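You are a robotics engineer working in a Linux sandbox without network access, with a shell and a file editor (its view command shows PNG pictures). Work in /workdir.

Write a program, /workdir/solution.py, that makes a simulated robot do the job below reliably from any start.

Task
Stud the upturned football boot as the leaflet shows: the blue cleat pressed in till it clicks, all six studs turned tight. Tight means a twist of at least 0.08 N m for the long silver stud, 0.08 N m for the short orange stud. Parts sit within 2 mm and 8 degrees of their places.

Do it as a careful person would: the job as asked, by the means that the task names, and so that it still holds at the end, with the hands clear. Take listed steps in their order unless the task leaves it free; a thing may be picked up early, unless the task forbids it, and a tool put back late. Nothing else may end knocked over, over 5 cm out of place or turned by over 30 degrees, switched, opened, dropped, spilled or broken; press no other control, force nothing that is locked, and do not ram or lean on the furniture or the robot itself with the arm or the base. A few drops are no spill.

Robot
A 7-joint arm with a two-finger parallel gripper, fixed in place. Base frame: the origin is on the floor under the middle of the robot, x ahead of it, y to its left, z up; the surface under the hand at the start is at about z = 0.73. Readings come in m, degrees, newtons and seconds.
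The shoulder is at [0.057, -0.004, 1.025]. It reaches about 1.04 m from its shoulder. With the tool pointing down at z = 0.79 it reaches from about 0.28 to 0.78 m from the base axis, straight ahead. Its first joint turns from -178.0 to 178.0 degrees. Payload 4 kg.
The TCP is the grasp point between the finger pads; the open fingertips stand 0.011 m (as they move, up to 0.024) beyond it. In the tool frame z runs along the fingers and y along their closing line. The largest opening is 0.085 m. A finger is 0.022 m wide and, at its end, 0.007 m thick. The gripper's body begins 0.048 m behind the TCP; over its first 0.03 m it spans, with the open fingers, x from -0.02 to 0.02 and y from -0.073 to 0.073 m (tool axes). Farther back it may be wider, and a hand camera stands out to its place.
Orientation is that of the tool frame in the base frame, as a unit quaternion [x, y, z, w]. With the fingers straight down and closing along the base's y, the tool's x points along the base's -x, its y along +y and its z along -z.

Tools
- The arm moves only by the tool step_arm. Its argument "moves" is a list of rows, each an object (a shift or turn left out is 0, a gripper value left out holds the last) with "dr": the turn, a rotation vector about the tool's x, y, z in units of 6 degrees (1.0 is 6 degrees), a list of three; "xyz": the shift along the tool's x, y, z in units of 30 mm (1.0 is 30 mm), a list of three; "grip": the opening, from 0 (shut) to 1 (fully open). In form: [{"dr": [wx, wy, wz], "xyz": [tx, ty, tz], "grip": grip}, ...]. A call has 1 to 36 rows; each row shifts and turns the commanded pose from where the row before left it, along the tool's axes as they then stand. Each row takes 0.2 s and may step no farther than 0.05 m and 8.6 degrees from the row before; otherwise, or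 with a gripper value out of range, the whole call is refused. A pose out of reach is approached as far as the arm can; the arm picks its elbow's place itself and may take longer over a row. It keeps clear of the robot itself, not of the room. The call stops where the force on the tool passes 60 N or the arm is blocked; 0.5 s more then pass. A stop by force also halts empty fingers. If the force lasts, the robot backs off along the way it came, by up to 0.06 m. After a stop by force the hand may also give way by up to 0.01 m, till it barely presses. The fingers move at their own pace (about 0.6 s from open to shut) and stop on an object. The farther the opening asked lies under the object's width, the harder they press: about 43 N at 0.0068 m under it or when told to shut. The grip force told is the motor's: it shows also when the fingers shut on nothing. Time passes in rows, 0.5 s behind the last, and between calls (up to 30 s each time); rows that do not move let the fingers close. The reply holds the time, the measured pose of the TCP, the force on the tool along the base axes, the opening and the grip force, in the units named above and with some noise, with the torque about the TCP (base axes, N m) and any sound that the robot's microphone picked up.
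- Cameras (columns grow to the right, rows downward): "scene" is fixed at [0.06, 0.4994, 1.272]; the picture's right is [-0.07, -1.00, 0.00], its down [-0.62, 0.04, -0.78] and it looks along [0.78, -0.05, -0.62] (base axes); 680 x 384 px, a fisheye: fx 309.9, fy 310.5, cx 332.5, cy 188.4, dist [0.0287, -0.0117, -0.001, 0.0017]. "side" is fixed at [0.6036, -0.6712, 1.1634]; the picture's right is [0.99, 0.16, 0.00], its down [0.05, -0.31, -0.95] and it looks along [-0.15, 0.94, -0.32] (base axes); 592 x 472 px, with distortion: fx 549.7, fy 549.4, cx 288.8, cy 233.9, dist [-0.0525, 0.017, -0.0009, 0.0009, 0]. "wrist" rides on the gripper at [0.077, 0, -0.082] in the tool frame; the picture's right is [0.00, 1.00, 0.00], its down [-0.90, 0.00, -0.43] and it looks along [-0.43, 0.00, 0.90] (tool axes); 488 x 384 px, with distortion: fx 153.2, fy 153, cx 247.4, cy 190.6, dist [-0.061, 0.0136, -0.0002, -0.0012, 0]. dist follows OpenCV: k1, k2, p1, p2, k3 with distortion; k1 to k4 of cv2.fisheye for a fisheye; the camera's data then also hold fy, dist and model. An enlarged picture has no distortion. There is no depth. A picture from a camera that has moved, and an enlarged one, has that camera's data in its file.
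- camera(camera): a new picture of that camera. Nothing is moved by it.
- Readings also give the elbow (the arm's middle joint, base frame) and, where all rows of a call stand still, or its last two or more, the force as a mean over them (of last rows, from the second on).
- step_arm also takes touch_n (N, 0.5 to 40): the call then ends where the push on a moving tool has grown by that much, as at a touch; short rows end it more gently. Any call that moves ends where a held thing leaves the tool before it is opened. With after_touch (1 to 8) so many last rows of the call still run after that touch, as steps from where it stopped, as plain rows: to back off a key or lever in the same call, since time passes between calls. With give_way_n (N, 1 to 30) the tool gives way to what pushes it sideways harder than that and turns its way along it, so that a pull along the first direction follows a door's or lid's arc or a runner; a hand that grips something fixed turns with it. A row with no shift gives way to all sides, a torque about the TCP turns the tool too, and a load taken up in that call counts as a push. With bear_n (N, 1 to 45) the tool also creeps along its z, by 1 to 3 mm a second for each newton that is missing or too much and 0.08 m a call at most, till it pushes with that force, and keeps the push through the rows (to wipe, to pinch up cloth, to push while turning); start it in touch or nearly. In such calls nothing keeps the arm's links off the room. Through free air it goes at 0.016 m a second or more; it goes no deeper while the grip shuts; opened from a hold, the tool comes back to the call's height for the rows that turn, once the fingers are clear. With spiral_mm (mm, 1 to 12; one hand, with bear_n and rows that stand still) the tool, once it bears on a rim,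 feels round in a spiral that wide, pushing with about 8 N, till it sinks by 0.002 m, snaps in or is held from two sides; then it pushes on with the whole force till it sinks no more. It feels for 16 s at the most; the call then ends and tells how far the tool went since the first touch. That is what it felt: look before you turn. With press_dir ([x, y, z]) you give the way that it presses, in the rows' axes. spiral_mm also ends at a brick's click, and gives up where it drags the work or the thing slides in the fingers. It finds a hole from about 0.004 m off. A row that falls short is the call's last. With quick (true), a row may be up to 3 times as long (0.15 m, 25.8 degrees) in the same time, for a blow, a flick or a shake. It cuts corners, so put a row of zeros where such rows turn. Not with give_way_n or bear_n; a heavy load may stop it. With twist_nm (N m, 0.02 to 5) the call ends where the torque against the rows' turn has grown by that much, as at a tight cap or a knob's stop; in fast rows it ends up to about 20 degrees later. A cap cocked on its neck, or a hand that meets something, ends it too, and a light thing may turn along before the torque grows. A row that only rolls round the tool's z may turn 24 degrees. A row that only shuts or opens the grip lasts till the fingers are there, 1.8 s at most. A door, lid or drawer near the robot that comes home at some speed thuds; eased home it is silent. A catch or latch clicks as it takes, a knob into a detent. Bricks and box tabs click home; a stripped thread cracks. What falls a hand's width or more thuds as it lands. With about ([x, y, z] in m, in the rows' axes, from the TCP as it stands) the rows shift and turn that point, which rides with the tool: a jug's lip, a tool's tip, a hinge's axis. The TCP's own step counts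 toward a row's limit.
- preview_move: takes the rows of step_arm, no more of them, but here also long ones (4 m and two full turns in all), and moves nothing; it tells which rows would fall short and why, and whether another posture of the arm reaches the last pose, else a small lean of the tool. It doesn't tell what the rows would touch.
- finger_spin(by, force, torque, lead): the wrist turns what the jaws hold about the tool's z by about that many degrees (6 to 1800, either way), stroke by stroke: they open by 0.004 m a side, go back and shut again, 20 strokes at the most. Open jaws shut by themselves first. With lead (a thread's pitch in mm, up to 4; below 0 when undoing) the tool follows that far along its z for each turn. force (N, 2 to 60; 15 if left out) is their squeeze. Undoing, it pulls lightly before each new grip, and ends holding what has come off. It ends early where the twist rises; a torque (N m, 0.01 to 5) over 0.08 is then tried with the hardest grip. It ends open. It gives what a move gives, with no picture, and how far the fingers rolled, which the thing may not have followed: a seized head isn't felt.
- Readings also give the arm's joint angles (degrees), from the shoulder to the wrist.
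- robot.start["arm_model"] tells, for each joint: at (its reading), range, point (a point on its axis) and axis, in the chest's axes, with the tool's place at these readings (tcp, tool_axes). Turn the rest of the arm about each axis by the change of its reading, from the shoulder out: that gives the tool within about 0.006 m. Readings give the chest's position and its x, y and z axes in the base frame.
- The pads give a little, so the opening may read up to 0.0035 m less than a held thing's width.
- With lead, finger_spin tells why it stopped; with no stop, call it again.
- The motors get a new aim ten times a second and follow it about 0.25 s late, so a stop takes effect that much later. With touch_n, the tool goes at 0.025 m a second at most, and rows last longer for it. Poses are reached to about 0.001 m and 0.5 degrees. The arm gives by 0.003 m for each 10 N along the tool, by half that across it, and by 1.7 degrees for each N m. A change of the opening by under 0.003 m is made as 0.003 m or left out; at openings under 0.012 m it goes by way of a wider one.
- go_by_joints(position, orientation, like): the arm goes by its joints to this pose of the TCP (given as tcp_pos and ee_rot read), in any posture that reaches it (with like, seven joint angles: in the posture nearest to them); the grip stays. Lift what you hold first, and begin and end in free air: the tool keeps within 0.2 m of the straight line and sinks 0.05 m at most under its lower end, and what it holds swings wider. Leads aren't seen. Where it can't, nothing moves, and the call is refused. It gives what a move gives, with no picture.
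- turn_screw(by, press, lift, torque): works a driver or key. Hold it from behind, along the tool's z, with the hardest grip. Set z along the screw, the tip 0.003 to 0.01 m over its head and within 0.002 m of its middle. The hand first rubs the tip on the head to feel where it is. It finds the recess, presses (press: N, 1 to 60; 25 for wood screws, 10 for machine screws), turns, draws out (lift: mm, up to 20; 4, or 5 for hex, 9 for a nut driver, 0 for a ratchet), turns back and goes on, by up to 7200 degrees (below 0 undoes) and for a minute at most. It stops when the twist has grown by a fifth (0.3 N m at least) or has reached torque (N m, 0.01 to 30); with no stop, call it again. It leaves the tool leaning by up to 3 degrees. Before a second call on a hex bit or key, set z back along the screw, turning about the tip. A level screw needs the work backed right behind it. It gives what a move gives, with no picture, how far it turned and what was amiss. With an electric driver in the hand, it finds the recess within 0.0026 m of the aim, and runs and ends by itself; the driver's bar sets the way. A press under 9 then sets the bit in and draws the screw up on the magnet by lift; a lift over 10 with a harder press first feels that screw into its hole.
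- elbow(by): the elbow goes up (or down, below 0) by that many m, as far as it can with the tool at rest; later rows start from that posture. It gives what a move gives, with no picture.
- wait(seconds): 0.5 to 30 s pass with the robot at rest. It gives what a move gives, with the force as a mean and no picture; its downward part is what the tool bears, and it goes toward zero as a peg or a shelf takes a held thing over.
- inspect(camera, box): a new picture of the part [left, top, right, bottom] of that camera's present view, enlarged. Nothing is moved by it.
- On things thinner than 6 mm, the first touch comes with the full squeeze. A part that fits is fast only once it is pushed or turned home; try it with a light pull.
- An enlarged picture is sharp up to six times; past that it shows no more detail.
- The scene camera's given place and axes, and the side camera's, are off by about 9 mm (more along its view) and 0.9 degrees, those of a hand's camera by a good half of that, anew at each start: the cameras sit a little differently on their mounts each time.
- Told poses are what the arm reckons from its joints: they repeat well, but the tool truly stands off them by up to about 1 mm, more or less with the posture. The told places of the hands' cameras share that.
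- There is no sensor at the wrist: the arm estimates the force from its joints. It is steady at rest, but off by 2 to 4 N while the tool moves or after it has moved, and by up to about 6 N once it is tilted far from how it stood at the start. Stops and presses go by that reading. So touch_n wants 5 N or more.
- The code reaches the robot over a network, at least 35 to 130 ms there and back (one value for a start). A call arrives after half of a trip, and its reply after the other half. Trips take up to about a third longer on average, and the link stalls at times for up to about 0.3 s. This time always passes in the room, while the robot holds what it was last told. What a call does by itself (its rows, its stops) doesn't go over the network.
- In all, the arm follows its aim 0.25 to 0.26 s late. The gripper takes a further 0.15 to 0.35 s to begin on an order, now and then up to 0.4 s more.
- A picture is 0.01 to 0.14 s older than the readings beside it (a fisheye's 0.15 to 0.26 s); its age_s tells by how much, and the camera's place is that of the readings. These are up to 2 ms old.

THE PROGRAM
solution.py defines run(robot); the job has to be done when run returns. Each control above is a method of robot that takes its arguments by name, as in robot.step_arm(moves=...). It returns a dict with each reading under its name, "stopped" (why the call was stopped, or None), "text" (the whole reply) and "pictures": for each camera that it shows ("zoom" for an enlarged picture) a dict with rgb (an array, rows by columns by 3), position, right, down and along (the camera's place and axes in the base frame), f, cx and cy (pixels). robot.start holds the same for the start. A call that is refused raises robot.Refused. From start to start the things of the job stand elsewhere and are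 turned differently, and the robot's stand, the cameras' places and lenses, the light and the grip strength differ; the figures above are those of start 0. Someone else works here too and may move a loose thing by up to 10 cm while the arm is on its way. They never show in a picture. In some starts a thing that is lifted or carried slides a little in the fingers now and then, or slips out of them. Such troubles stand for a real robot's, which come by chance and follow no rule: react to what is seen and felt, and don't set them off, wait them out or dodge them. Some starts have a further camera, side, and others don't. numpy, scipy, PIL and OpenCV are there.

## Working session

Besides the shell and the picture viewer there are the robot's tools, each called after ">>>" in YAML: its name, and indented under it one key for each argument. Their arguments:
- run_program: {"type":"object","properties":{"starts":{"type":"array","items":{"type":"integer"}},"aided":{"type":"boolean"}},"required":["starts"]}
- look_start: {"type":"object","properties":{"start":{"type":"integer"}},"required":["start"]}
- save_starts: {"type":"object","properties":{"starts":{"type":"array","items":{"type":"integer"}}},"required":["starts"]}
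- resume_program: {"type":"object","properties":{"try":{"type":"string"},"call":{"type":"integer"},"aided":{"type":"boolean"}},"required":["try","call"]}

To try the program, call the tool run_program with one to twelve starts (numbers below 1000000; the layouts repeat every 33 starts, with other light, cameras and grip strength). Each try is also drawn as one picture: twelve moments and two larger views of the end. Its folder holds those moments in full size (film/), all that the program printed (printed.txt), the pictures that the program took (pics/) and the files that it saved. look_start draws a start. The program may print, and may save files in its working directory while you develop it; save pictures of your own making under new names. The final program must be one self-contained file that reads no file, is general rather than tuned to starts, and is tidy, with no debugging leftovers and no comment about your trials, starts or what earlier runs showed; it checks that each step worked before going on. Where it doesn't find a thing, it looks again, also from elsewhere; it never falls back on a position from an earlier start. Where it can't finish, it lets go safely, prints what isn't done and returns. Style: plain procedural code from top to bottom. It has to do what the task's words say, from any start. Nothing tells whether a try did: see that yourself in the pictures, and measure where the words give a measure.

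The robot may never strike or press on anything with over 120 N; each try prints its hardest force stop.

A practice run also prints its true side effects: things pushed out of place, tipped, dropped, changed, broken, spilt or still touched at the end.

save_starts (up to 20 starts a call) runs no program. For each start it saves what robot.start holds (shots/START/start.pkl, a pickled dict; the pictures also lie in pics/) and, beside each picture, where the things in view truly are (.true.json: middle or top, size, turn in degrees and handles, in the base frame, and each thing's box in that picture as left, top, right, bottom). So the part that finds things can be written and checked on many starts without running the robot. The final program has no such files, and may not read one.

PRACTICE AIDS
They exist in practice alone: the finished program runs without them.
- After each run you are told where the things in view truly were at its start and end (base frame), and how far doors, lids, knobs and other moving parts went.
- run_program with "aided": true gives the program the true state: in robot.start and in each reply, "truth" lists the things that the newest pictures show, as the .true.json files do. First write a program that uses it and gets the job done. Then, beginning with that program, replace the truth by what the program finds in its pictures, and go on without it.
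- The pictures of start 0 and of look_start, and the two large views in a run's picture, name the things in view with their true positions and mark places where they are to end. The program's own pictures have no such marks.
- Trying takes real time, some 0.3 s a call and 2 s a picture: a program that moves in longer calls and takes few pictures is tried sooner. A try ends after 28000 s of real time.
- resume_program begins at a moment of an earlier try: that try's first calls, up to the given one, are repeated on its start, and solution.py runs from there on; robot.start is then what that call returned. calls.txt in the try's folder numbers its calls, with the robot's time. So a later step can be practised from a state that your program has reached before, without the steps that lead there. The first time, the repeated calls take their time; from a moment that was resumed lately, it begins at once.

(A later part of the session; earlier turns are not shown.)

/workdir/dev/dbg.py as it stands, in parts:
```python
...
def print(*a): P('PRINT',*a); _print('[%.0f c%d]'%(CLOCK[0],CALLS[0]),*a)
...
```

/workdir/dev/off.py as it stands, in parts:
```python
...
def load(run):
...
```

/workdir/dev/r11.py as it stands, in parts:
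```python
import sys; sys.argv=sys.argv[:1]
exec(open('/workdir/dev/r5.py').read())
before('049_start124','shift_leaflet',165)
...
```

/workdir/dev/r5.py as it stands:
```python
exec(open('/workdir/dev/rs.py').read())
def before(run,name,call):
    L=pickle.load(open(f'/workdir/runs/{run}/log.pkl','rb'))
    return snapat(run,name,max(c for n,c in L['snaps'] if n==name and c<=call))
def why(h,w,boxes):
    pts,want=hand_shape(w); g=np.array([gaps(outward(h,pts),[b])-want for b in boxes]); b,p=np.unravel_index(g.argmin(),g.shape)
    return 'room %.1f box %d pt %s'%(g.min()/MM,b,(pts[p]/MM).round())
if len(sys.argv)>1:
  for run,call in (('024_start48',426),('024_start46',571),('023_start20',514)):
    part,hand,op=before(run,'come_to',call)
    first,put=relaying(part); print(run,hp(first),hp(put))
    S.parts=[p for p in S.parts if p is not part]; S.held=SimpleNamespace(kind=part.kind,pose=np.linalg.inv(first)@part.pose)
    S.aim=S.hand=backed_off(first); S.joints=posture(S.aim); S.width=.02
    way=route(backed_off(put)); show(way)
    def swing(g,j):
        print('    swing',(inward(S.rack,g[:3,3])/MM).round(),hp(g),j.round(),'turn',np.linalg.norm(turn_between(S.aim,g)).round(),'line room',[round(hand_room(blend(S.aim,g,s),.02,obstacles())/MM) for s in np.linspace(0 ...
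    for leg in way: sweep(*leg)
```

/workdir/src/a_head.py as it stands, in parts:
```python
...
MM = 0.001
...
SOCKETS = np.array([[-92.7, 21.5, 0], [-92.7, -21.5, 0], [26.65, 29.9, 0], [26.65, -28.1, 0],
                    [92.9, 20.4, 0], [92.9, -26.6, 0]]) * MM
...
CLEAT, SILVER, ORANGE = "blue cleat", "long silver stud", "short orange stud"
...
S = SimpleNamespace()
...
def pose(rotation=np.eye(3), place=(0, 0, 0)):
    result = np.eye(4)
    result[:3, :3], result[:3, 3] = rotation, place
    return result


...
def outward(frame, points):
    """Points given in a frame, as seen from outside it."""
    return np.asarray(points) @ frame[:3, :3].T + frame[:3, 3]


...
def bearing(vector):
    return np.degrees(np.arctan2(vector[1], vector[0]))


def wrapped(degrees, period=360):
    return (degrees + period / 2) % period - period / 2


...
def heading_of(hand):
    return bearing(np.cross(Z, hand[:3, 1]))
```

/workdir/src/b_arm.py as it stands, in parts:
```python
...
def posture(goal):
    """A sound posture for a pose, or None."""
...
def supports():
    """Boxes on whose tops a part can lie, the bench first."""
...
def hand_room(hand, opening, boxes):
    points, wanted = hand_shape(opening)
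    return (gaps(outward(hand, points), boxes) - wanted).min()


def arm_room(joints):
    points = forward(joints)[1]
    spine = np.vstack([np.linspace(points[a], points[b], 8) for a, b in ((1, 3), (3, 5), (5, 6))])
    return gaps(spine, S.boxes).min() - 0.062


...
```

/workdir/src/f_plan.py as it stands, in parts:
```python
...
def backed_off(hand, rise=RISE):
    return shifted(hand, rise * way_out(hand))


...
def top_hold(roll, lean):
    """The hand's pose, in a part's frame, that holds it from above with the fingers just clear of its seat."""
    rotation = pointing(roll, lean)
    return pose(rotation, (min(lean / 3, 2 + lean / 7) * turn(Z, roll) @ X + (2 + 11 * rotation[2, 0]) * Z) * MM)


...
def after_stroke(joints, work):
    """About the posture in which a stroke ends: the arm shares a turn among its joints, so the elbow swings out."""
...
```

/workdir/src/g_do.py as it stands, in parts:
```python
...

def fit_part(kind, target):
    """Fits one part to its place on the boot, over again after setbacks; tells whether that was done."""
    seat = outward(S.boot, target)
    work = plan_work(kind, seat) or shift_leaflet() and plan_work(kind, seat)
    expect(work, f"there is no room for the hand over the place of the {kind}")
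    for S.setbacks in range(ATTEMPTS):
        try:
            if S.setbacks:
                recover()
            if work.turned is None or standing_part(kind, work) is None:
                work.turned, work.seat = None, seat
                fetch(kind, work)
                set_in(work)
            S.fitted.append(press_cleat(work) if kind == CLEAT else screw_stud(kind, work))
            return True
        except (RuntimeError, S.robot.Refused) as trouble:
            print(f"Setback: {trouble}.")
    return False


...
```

```bash
cd /workdir && cat dev/rs.py | head -30; cat > dev/q3.py <<'E'
import sys; sys.argv=sys.argv[:1]
exec(open('/workdir/dev/r5.py').read())
import inspect
def report(kind,target):
    boxes, options = S.boxes[len(supports()):], []
    for lean in (0, 10, 15, 20, 25, 30, 35,40):
        merits = {}; info={}
        for heading in range(0, 360, 10):
            hand = pose(S.boot[:3, :3], target) @ top_hold(heading, lean)
            stretch = np.linalg.norm(outward(backed_off(hand, 0.025), -S.arm.hand_length * Z) - S.arm.shoulder)
            roll = wrapped(heading_of(hand) - bearing(target - S.arm.shoulder))
            room = hand_room(hand, 0.025, boxes)
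            merits[heading] = min(room / 0.007 - 0.15, (0.72 - stretch) / 0.025, (158 - abs(roll)) / 15, 1); info[heading]=(room/MM,stretch/MM,roll)
        print(lean,' '.join('%d:%d/%d/%d'%(h,*info[h]) for h in merits if merits[h]>-1))
        for h in merits:
            m=min(merits[(h-r)%360] for r in range(0,61,10))
            if m>0:
                work=SimpleNamespace(heading=h,lean=lean,stroke=60); first,last=(posture(pose(S.boot[:3, :3], target) @ top_hold(h-r,lean)) for r in (0,60))
                print('   ',h,round(m,2),first,last,first is not None and (after_stroke(first,work),round(arm_room(first)/MM),round(arm_room(after_stroke(first,work))/MM)))
L=pickle.load(open('/workdir/runs/052_start146/log.pkl','rb')); before('052_start146','fit_part',123)
report(SILVER,outward(S.boot,SOCKETS[0]))
vars(S).update(L['S']); report(SILVER,outward(S.boot,SOCKETS[0]))
E
python3 dev/q3.py | cut -c1-330; ls runs | grep -e start14$ -e start113 -e start47 -e start80
```

```text
__name__='x'
exec(open('/workdir/dev/sim.py').read())
def snapat(run,name,call):
    L=pickle.load(open(f'/workdir/runs/{run}/log.pkl','rb')); vars(S).clear(); vars(S).update(L['S']); st,a=L['snaps'][(name,call)]; vars(S).update(st); S.hand_shapes={}; return a
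def hp(h): return (round(wrapped(heading_of(h)-bearing(S.rack[:3,0]))),round(np.degrees(np.arctan2(h[2,0],-h[2,2]))),round(np.degrees(np.arcsin(h[2,1]))))
def show(way):
    for h,_,j in [(S.aim,0,S.joints)]+(way or []): print('  ',(inward(S.rack,h[:3,3])/MM).round(),hp(h),j.round())
0 40:-5/728/-34 140:-5/728/65 150:-4/728/75 210:-3/734/135 220:-3/735/145 230:-3/736/155 240:-3/728/165 320:-5/720/-114
10 130:0/693/55 140:-3/706/65
15 110:-5/643/35 120:-3/665/45 130:0/683/55 140:-5/696/65
20 120:0/646/45 130:-1/668/55
25 100:-5/593/25 110:-3/609/35 120:3/634/45 130:0/655/55 140:-3/677/65 160:-5/724/85
30 110:0/594/35 120:4/616/45 130:0/642/55 140:-3/669/65 150:-4/697/75 160:0/725/85
35 100:-4/544/25 110:2/574/35 120:5/600/45 130:5/629/55 140:2/661/65 150:1/694/75 160:4/726/85
40 100:-2/530/25 110:3/555/35 120:7/585/45 130:10/618/55 140:9/655/65 150:11/692/75 160:13/728/85
0 0:1/730/-74 10:0/732/-64 20:0/728/-54 30:1/722/-44 40:-5/728/-34 140:-5/720/65 150:-1/728/75 210:0/728/135 220:9/728/145 230:16/728/155 240:8/737/165 270:-4/709/-164 290:-4/721/-144 300:0/728/-134 310:6/728/-124 320:5/728/-114 330:0/726/-104 340:0/727/-94 350:1/729/-84
10 30:-2/689/-44 40:6/690/-34 50:3/678/-24 60:-3/674/-14 120:-3/684/45 130:3/698/55 140:5/706/65 150:-1/716/75 330:-1/737/-104
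15 30:-2/675/-44 40:2/666/-34 50:-1/652/-24 90:-3/638/15 100:-1/653/25 110:1/661/35 120:5/671/45 130:10/683/55 140:5/696/65 150:-5/710/75
20 40:-3/651/-34 90:-3/619/15 100:0/627/25 110:7/638/35 120:13/652/45 130:15/668/55 140:7/686/65 150:-1/705/75
25 40:-5/614/-34 70:-4/560/-4 90:-2/591/15 100:2/602/25 110:12/616/35 120:22/634/45 130:15/655/55 140:5/677/65 150:0/701/75 160:-1/724/85
30 90:-2/564/15 100:6/577/25 110:16/594/35 120:24/616/45 130:17/642/55 140:12/669/65 150:9/697/75 160:9/725/85
35 90:0/538/15 100:10/553/25 110:19/574/35 120:24/600/45 130:23/629/55 140:21/661/65 150:19/694/75 160:21/726/85
40 90:3/512/15 100:12/530/25 110:21/555/35 120:23/585/45 130:22/618/55 140:22/655/65 150:22/692/75 160:23/728/85
    150 0.33 [ 10.86  63.72  -4.09  41.94 -37.09  78.94 101.1 ] [ 18.11  41.33  -7.75  92.13 -45.17  13.17  64.  ] (array([ 22.23,  39.24,   0.06,  96.02, -61.49,  15.78,  78.08]), 70, 64)
022_start14
023_start14
047_start113
```

```bash
cd /workdir && ls && ls src dev && wc -l src/*.py && cat dev/mk.sh && cat dev/ed.py
```

```text
dev
mont.py
pics
runs
shots
solution.py
src
start0
v
dev:
b1.py
c1.py
c2.py
c3.py
c4.py
c5.py
c6.py
c7.py
cov.py
cov2.py
dbg.py
ed.py
f1.py
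f2.py
f3.py
final_v1.txt
geo.pkl
geo.py
geo2.py
geo3.py
geo4.pkl
geo4.py
h1.py
h2.py
h3.py
h4.py
h5.py
h6.py
h7.py
h8.py
h9.py
k1.py
kin0.py
l1.py
l2.py
lib0.py
man0.py
mk.sh
o1.py
o2.py
o3.py
off.py
q1.py
q2.py
q3.py
r1.py
r10.py
r11.py
r2.py
r3.py
r4.py
r5.py
r6.py
r7.py
r8.py
r9.py
racks.pkl
racks.py
rs.py
s1.py
s2.py
s3.py
s4.py
s5.py
s6.py
s7.py
s8.py
s9.py
sim.py
sim2.py
t1.py
t2.py
t3.py
t4.py
t5.py
t6.py
t7.py
t8.py
tr.sh
v1.py
w1.py
w2.py
x19.py

src:
a_head.py
b_arm.py
c_eye.py
d_fit.py
e_find.py
f_plan.py
g_do.py
  117 src/a_head.py
  296 src/b_arm.py
  224 src/c_eye.py
  167 src/d_fit.py
  127 src/e_find.py
  277 src/f_plan.py
  467 src/g_do.py
 1675 total
#!/bin/sh
cd /workdir; cat src/*.py dev/dbg.py > solution.py; printf '%s\n' "$@" >> solution.py; python3 -m pyflakes solution.py 2>/dev/null | head; python3 -c "import ast;ast.parse(open('solution.py').read())"
import re,glob
def put(name,text,after=None):
    """replace top-level function name by text (or insert after another)"""
    for p in sorted(glob.glob('/workdir/src/*.py')):
        s=open(p).read()
        m=re.search(r'^(@lru_cache\n)?def %s\(.*?(?=\n\n\n|\Z)'%(after or name),s,re.S|re.M)
        if m:
            end='\n' if m.end()==len(s) else ''
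            new=(m.group(0).rstrip('\n')+'\n\n\n' if after else '')+text.strip('\n')+end
            s=s[:m.start()]+new+s[m.end():] if text.strip() else s[:m.start()]+s[m.end()+3:]
            open(p,'w').write(s); return
    raise SystemExit('no '+name)
def sub(a,b):
    n=0
    for p in sorted(glob.glob('/workdir/src/*.py')):
        s=open(p).read(); n+=s.count(a); open(p,'w').write(s.replace(a,b))
    if n!=1: print('sub count',n,a[:50])
```

```bash
cd /workdir && cp dev/final_v1.txt solution.py && cat src/a_head.py src/b_arm.py
```

```text
"""Studs an upturned football boot: the cleat, then the heel studs, then the forefoot studs.

The parts lie loose on the bench. Each is first stood up in the wooden rack, then taken from above
and fitted. Only the hand's camera is used; its mount is measured on the holes of rack and sole.
Lengths are in m and angles in degrees. A pose is a 4 x 4 matrix in the base frame; a pose of the
hand has its origin midway between the ends of the nearly shut fingers.
"""
from functools import lru_cache
from heapq import heappop, heappush
from itertools import product
from types import SimpleNamespace

import cv2
import numpy as np
from scipy.optimize import least_squares
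from scipy.spatial import ConvexHull
from scipy.spatial.transform import Rotation

MM = 0.001
X, Y, Z = np.eye(3)
BENCH_Z = 0.73
FULL_OPENING = 0.085
FINGER_END = 0.0243
LEAFLET_LEAN = 29

# The rack's frame: on its top, x towards the slot, y towards the boot.
RACK_HEIGHT = 0.016
RACK_HOLES = np.array([[-0.138 + 0.046 * k, 0, 0] for k in range(6)])
RACK_SLOT = np.array([0.138, 0, 0])
RACK_HOLE_RADIUS = 0.0031

# The boot's frame: on the sole, x towards the toe. The first two sockets are the heel's.
SOLE_HEIGHT = 0.133
SOCKETS = np.array([[-92.7, 21.5, 0], [-92.7, -21.5, 0], [26.65, 29.9, 0], [26.65, -28.1, 0],
                    [92.9, 20.4, 0], [92.9, -26.6, 0]]) * MM
SOLE_SLOT = np.array([58.4, -0.9, 0]) * MM
SOCKET_RADIUS = 0.0049          # with its brass rim

CLEAT, SILVER, ORANGE = "blue cleat", "long silver stud", "short orange stud"
DOMES = {SILVER: [(7.7, 8.6), (6.6, 14.3), (5.3, 17.8), (4, 19)], ORANGE: [(7.6, 8.6), (6.35, 11.35), (4.1, 14)]}

# The ways in which a part can rest: tilt of its axis, roll about it, and the turn after which it looks the same.
RESTS = {CLEAT: [(90, 90, 360), (90, 0, 360), (180, 0, 180), (56, 90, 360), (0, 0, 180)],
         SILVER: [(90, 90, 360), (104, 90, 360), (180, 0, 60), (44, 90, 360), (0, 0, 60)],
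         ORANGE: [(90, 90, 360), (122, 90, 360), (180, 0, 60), (44, 90, 360), (0, 0, 60)]}

WAIST = 0.0045 * Z              # where the fingers hold a part
JOBS = [(CLEAT, SOLE_SLOT)] + list(zip([SILVER] * 2 + [ORANGE] * 4, SOCKETS))
THREAD_PITCH = 0.0008
THREAD_TURN = (1500, 2900)      # the least and the most that a stud takes from the mouth of its socket to its seat
LIGHT_GRIP = 0.0135             # with this grip, a twist of about 0.2 N m makes a stud's corners pry the fingers open
RISE = 0.035                    # how far over a part the hand's short way down to it begins
RAKE_OPENING = 0.004
SURE_FIT, GOOD_FIT, FAIR_FIT = 0.92, 0.75, 0.65
FAINT_FIT = 0.53                # enough for a silver stud from afar, whose faces mirror the bench
ATTEMPTS = 12

S = SimpleNamespace()


# ---------------------------------------------------------------- poses

def unit(vector):
    return vector / np.maximum(np.linalg.norm(vector, axis=-1, keepdims=True), 1e-12)


def turn(axis, degrees):
    return cv2.Rodrigues(np.asarray(axis, float) * np.radians(degrees))[0]


def pose(rotation=np.eye(3), place=(0, 0, 0)):
    result = np.eye(4)
    result[:3, :3], result[:3, 3] = rotation, place
    return result


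def shifted(frame, by):
    return pose(frame[:3, :3], frame[:3, 3] + by)


def outward(frame, points):
    """Points given in a frame, as seen from outside it."""
    return np.asarray(points) @ frame[:3, :3].T + frame[:3, 3]


def inward(frame, points):
    return (np.asarray(points) - frame[:3, 3]) @ frame[:3, :3]


def bearing(vector):
    return np.degrees(np.arctan2(vector[1], vector[0]))


def wrapped(degrees, period=360):
    return (degrees + period / 2) % period - period / 2


def angle(a, b):
    return np.degrees(np.arccos(np.clip(unit(a) @ unit(b), -1, 1)))


def turn_between(a, b):
    """The rotation vector from pose a to pose b, in the axes of a."""
    return Rotation.from_matrix(a[:3, :3].T @ b[:3, :3]).as_rotvec(degrees=True)


def blend(a, b, share):
    return pose(a[:3, :3] @ turn(turn_between(a, b), share), a[:3, 3] + share * (b[:3, 3] - a[:3, 3]))


def pointing(heading, pitch=0):
    """Fingers down, the camera's side towards heading; pitch swings the fingertips that way."""
    return turn(Z, heading) @ np.diag([1.0, -1, -1]) @ turn(Y, pitch)


def heading_of(hand):
    return bearing(np.cross(Z, hand[:3, 1]))


# ---------------------------------------------------------------- kinematics

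def forward(joints):
    """The hand's pose and each joint's point and axis."""
    frame, points, axes = S.arm.chest, [], []
    for point, axis, change in zip(S.arm.points, S.arm.axes, joints - S.arm.at):
        points.append(outward(frame, point))
        axes.append(frame[:3, :3] @ axis)
        rotation = turn(axis, change)
        frame = frame @ pose(rotation, point - rotation @ point)
    return frame @ S.arm.hand, np.array(points), np.array(axes)


def solve_joints(goal, joints):
    """Joint angles for a pose, from a first guess, with the elbow kept up; None if out of reach."""
    stiffness = np.array([0.01, 0.01, 1, 0.01, 0.06, 0.01, 0.01])
    eased = np.array([0, 0, 1, 0, 1, 0, 0])
    for step in range(30):
        hand, points, axes = forward(joints)
        miss = np.r_[goal[:3, 3] - hand[:3, 3], 0.3 * hand[:3, :3] @ np.radians(turn_between(hand, goal))]
        if step > 12 and np.linalg.norm(miss) < 0.0003:
            return joints
        jacobian = np.c_[np.cross(axes, hand[:3, 3] - points), 0.3 * axes].T * np.pi / 180
        give = jacobian.T / stiffness[:, None]
        relax = -0.4 * eased * joints * (step < 12)
        change = relax + give @ np.linalg.solve(jacobian @ give + 1e-7 * np.eye(6), miss - jacobian @ relax)
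        joints = np.clip(joints + change * min(1, 25 / (np.abs(change).max() + 1e-9)), *S.arm.limits)
    return None


def is_sound(joints):
    """Whether a posture has the elbow up, play in the wrist and the arm's links off the room."""
    return joints is not None and (np.abs(joints[2::2]) < [55, 125, 166]).all() and arm_room(joints) > 0


def posture(goal):
    """A sound posture for a pose, or None."""
    wrist = goal[:3, 3] - S.arm.hand_length * goal[:3, 2] - S.arm.shoulder
    if np.hypot(*wrist[:2]) < 0.16 or np.linalg.norm(wrist) > 0.735:
        return None
    roll = wrapped(heading_of(goal) - bearing(wrist))
    found = [solve_joints(goal, np.array([bearing(wrist), 40, 0, 90, 0, bend, roll])) for bend in (50, -40)]
    return min(filter(is_sound, found), key=lambda joints: abs(joints[4]) + 0.7 * abs(joints[6]), default=None)


# ---------------------------------------------------------------- room

def block(frame, xs, ys, zs, rounding=0):
    """A box given by its spans in a frame, in mm: its own frame, its half sizes and the radius of its upright edges."""
    spans = np.array([xs, ys, zs]) * MM
    return frame @ pose(place=spans.mean(1)), np.ptp(spans, axis=1) / 2, rounding * MM


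def robot_stand():
    return [block(pose(), (-160, 175), (-160, 235), (0, 745)), block(pose(), (-125, -35), (115, 205), (700, 1600))]


def supports():
    """Boxes on whose tops a part can lie, the bench first."""
    return [block(S.rack, (-660, 800), (-61, 280), (-76, -16)),
            block(S.rack, (-162, 162), (-17.5, 17.5), (-30, 0)),
            block(S.boot, (-135, 135), (-55, 55), (-150, -121)),                    # the plate under the boot
            block(S.boot, (-134, 50), (-40, 40), (-50, 0), 38),                     # heel
            block(S.boot, (-20, 134), (-51, 50), (-50, 0), 49)]                     # forefoot


def furniture():
    """Boxes round the bench and all that stands on and near it."""
    if S.leaflet is None:
        leaflet = [block(S.rack, (-650, -130), (-60, 265), (-20, 260))]
    else:
        leaflet = [block(S.leaflet, (-430, 3), (-4, 8), (-3, 310)),                 # sheet
                   block(S.leaflet, (-430, -70), (0, 170), (0, 310)),               # brace
                   block(S.leaflet @ pose(turn(X, LEAFLET_LEAN)), (-430, 2), (0, 195), (-20, 2))]
    return supports() + robot_stand() + leaflet + [
        block(S.boot, (-132, 75), (-33, 33), (-90, -50), 33),                       # collar and laces
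        block(S.boot, (-110, -40), (-30, 30), (-123, -90), 30),                     # post
        block(S.boot, (-40, -22), (-46, 53), (-123, 5)),                            # strap
        block(S.rack, (-900, 900), (265, 400), (-60, 900)),                         # wall
        block(S.rack, (258, 322), (5, 150), (-30, 12)),                             # block of heel tips
        block(S.rack, (345, 600), (5, 265), (-30, 160)),                            # shoes on their stand
        block(S.rack, (-1200, -650), (-90, 280), (-700, 1200))]                     # shelves


def gaps(points, boxes):
    """Each point's distance from the nearest box; below 0 inside one."""
    def beyond(a, b):
        return np.sqrt(np.maximum(a, 0) ** 2 + np.maximum(b, 0) ** 2) + np.minimum(np.maximum(a, b), 0)

    points, nearest = np.transpose(points), 1.0
    for frame, half, rounding in boxes:
        x, y, z = np.abs(frame[:3, :3].T @ (points - frame[:3, 3:])) - half[:, None]
        nearest = np.minimum(nearest, beyond(beyond(x + rounding, y + rounding) - rounding, z))
    return nearest


def lattice(xs, ys, zs, pitch):
    """Points that fill a box given in mm."""
    ticks = [np.linspace(a, b, int(np.ceil((b - a) / pitch)) + 1) for a, b in (xs, ys, zs)]
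    return np.array(list(product(*ticks))) * MM


def hand_shape(opening):
    """Points on the hand at an opening, and the room that each wants round it."""
    key = round(opening / MM)
    if key not in S.hand_shapes:
        y = key / 2
        end = np.sqrt(57.5 ** 2 - (y - 5.5) ** 2) - 57.4
        finger = [(lattice((-11, 11), (y, y + 7), (end - 18, 0), 4), 0.5),
                  (lattice((-7, 7), (y + 7, y + 12), (end - 20, end - 4), 5), 0.5),
                  (lattice((-11, 11), (y, y + 14), (end - 39, end - 18), 8), 1.5),
                  (lattice((-19, 19), (y, y + 15), (end - 58, end - 39), 12), 2),
                  (lattice((-14, 14), (y + 15, y + 31), (end - 58, end - 44), 12), 2),
                  (lattice((-20, 20), (0, 24 + 0.6 * y), (-125, -58), 14), 2.5),
                  (lattice((-9, 9), (30, 50 + 0.55 * y), (-80, -63), 14), 2),
                  (lattice((-14, 14), (30, 61 + 0.3 * y), (-112, -80), 14), 2.5)]
        ring = np.array([turn(Z, a) @ X for a in range(0, 360, 20)])
        pieces = finger + [(points * [1, -1, 1], room) for points, room in finger] + [
            (np.vstack([(ring * (39 if z > -160 else 46) + z * Z) * MM for z in range(-118, -300, -18)]), 4),
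            (lattice((-56, -30), (-17, 17), (-145, -100), 15), 4),                  # box opposite the camera
            (lattice((66, 103), (-15, 15), (-138, -98), 15), 5),                    # camera
            (lattice((40, 66), (-8, 8), (-150, -120), 15), 5),                      # its bracket
            (lattice((40, 80), (-46, 46), (-192, -162), 16), 4)]                    # housing on the wrist
        S.hand_shapes[key] = (np.vstack([points for points, _ in pieces]),
                              np.concatenate([np.full(len(points), room * MM) for points, room in pieces]))
    return S.hand_shapes[key]


def hand_room(hand, opening, boxes):
    points, wanted = hand_shape(opening)
    return (gaps(outward(hand, points), boxes) - wanted).min()


def arm_room(joints):
    points = forward(joints)[1]
    spine = np.vstack([np.linspace(points[a], points[b], 8) for a, b in ((1, 3), (3, 5), (5, 6))])
    return gaps(spine, S.boxes).min() - 0.062


def box_round(part, less=0):
    return pose(part.pose[:3, :3], middle(part)), np.ptp(shape(part.kind).corners, axis=0) / 2 - less, 0.002


def obstacles(but=None):
    """The furniture and all parts on the bench or the boot, but for one."""
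    loose = [box_round(part, S.brushing) for part in S.parts if part is not but]
    return S.boxes + loose + [box_round(part) for part in S.fitted]


# ---------------------------------------------------------------- moving

def expect(condition, trouble):
    if not condition:
        raise RuntimeError(trouble)


def note(reply):
    """Takes the readings over from a reply."""
    S.hand = pose(Rotation.from_quat(reply["ee_rot"]).as_matrix(), reply["tcp_pos"]) @ pose(place=FINGER_END * Z)
    S.joints, S.width, S.squeeze = np.array(reply["joint angles"]), reply["width"], reply["finger_force"]
    heard = reply["text"].partition("heard:")[2].split("\n")[0]
    S.clicked = S.clicked or "snap" in heard or "click" in heard
    if reply["stopped"] or np.linalg.norm(S.hand[:3, 3] - S.aim[:3, 3]) > 0.02:
        S.aim = S.hand
    return reply


def rest():
    return note(S.robot.step_arm(moves=[{}]))


def grip(opening):
    return note(S.robot.step_arm(moves=[{"grip": float(opening / FULL_OPENING)}]))


def follow(way, **options):
    """Moves the hand through some poses, a row to each. Rows count to 0.1 mm and 0.01 degrees."""
    tool, rows = S.aim @ pose(place=-FINGER_END * Z), []
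    for hand in way:
        shift, rotation = inward(tool, outward(hand, -FINGER_END * Z)).round(4), turn_between(tool, hand).round(2)
        rows.append({"xyz": (shift / 0.03).tolist(), "dr": (rotation / 6).tolist()})
        tool = tool @ pose(turn(rotation, 1), shift)
    reply = S.robot.step_arm(moves=rows, **options)
    S.aim = tool @ pose(place=FINGER_END * Z)
    return note(reply)


def slide(goal, stride=0.015, **options):
    """Moves the hand along a straight line."""
    count = int(np.clip(np.ceil(max(np.linalg.norm(goal[:3, 3] - S.aim[:3, 3]) / stride,
                                    np.linalg.norm(turn_between(S.aim, goal)) / 8)), 1, 36))
    return follow([blend(S.aim, goal, (k + 1) / count) for k in range(count)], **options)


def settle(goal, within=0.0004):
    """Slides to a pose in free air and takes out what the arm misses it by, as long as that helps."""
    slide(goal, 0.008)
    corrected = 0
    for _ in range(5):
        miss = goal[:3, 3] - S.hand[:3, 3]
        corrected += 0.7 * miss
        if np.linalg.norm(miss * [1, 1, 0.5]) < within or np.linalg.norm(corrected) > 0.004:
            break
        S.aim = shifted(S.aim, -0.7 * miss)
        slide(goal)


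def swing(goal, first, last):
    """Swings from one posture to another, in legs so short that the tool neither sags nor strays far."""
    tool = np.array([outward(forward(joints)[0], -FINGER_END * Z) for joints in np.linspace(first, last, 9)])
    line, reply = np.linspace(tool[0], tool[-1], 9), None
    if tool[:, 2].min() > line[:, 2].min() - 0.025 and np.linalg.norm(tool - line, axis=1).max() < 0.1:
        try:
            reply = S.robot.go_by_joints(position=outward(goal, -FINGER_END * Z).tolist(), like=last.tolist(),
                                         orientation=Rotation.from_matrix(goal[:3, :3]).as_quat().tolist())
            S.aim = goal
            note(reply)
        except S.robot.Refused:
            reply = slide(goal) if swing_length(first, last) < 0.1 else None
    if reply is None:
        halfway = (first + last) / 2
        swing(forward(halfway)[0], first, halfway)
        swing(goal, halfway, last)
    else:
        expect(not reply["stopped"], f"the arm was stopped on its way: {reply['stopped']}")


def swing_length(first, last):
    """About how far the hand's outermost point goes between two postures."""
    return np.linalg.norm(np.radians(last - first) * [0.8, 0.8, 0.6, 0.6, 0.35, 0.35, 0.12], axis=-1)


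def swing_is_clear(first, last, boxes):
    """Whether the way between two postures is free, and keeps a carried part over the bench."""
    ends = [forward(joints)[0] for joints in (first, last)]
    front = min(0, *(inward(S.rack, end[:3, 3])[1] for end in ends)) - 0.02
    least = np.minimum([hand_room(end, S.width, boxes) for end in ends], 0.002) - 0.001
    least_arm = min(arm_room(first), 0)
    share, room, length = 0, 0.008, swing_length(first, last) + 1e-6
    while (share := share + np.clip(room, 0.008, 0.05) / length) < 1:
        joints = first + share * (last - first)
        hand = forward(joints)[0]
        room = hand_room(hand, S.width, boxes)
        if room < min(0.008, *(least + 0.05 * length * np.array([share, 1 - share]))) or arm_room(joints) < least_arm:
            return False
        if S.held is not None:
            place = outward(hand, middle(S.held))
            if gaps([place], boxes)[0] < 0.017 or inward(S.rack, place)[1] < front:
                return False
    return True


def stops_between(goal, last, boxes):
    """Free poses, with their postures, at several heights over the way from the hand to a pose."""
    stops, levels = [], (0.05, 0.08, 0.12, 0.175, 0.24, 0.32)
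    for share, level, v in product(np.linspace(0, 1, 5), levels, (None, -0.015, 0.03, 0.08)):
        guess, place = S.joints + share * (last - S.joints), inward(S.rack, blend(S.aim, goal, share)[:3, 3])
        stop = pose(forward(guess)[0][:3, :3], outward(S.rack, [place[0], v or place[1], level - RACK_HEIGHT]))
        if hand_room(stop, S.width, boxes) > 0.01:
            stops.append((stop, solve_joints(stop, guess)))
    return [stop for stop in stops if stop[1] is not None]


def route(goal):
    """A short, low and free way to a pose, or None. Each leg holds a pose, the posture before and the one there."""
    last, boxes = posture(goal), obstacles()
    if last is None or hand_room(goal, S.width, boxes) < 0:
        return None
    if swing_is_clear(S.joints, last, boxes):
        return [(goal, S.joints, last)]
    poses, postures = map(np.array, zip((S.aim, S.joints), *stops_between(goal, last, boxes), (goal, last)))
    _, v, height = inward(S.rack, poses[:, :3, 3]).T
    risk = (height + 6 * np.maximum(0.03 - v, 0)) * (S.held is not None)
    costs = swing_length(postures[:, None], postures) + 0.1 + risk
    np.fill_diagonal(costs, 0)
    queue, reached = [(0, 0, [0, 0])], set()
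    while queue:
        _, cost, way = heappop(queue)
        if way[-1] in reached or not swing_is_clear(*postures[way[-2:]], boxes):
            continue
        if way[-1] == len(poses) - 1:
            return [(poses[b], postures[a], postures[b]) for a, b in zip(way[1:], way[2:])]
        reached.add(way[-1])
        for stop, more in enumerate(costs[way[-1]]):
            heappush(queue, (cost + more + 1.5 * costs[stop, -1], cost + more, way + [stop]))
    return None


def travel(goal):
    """Goes to a pose round the obstacles; tells whether there was a way."""
    way = route(goal)
    for leg in way or []:
        swing(*leg)
    return way is not None
```

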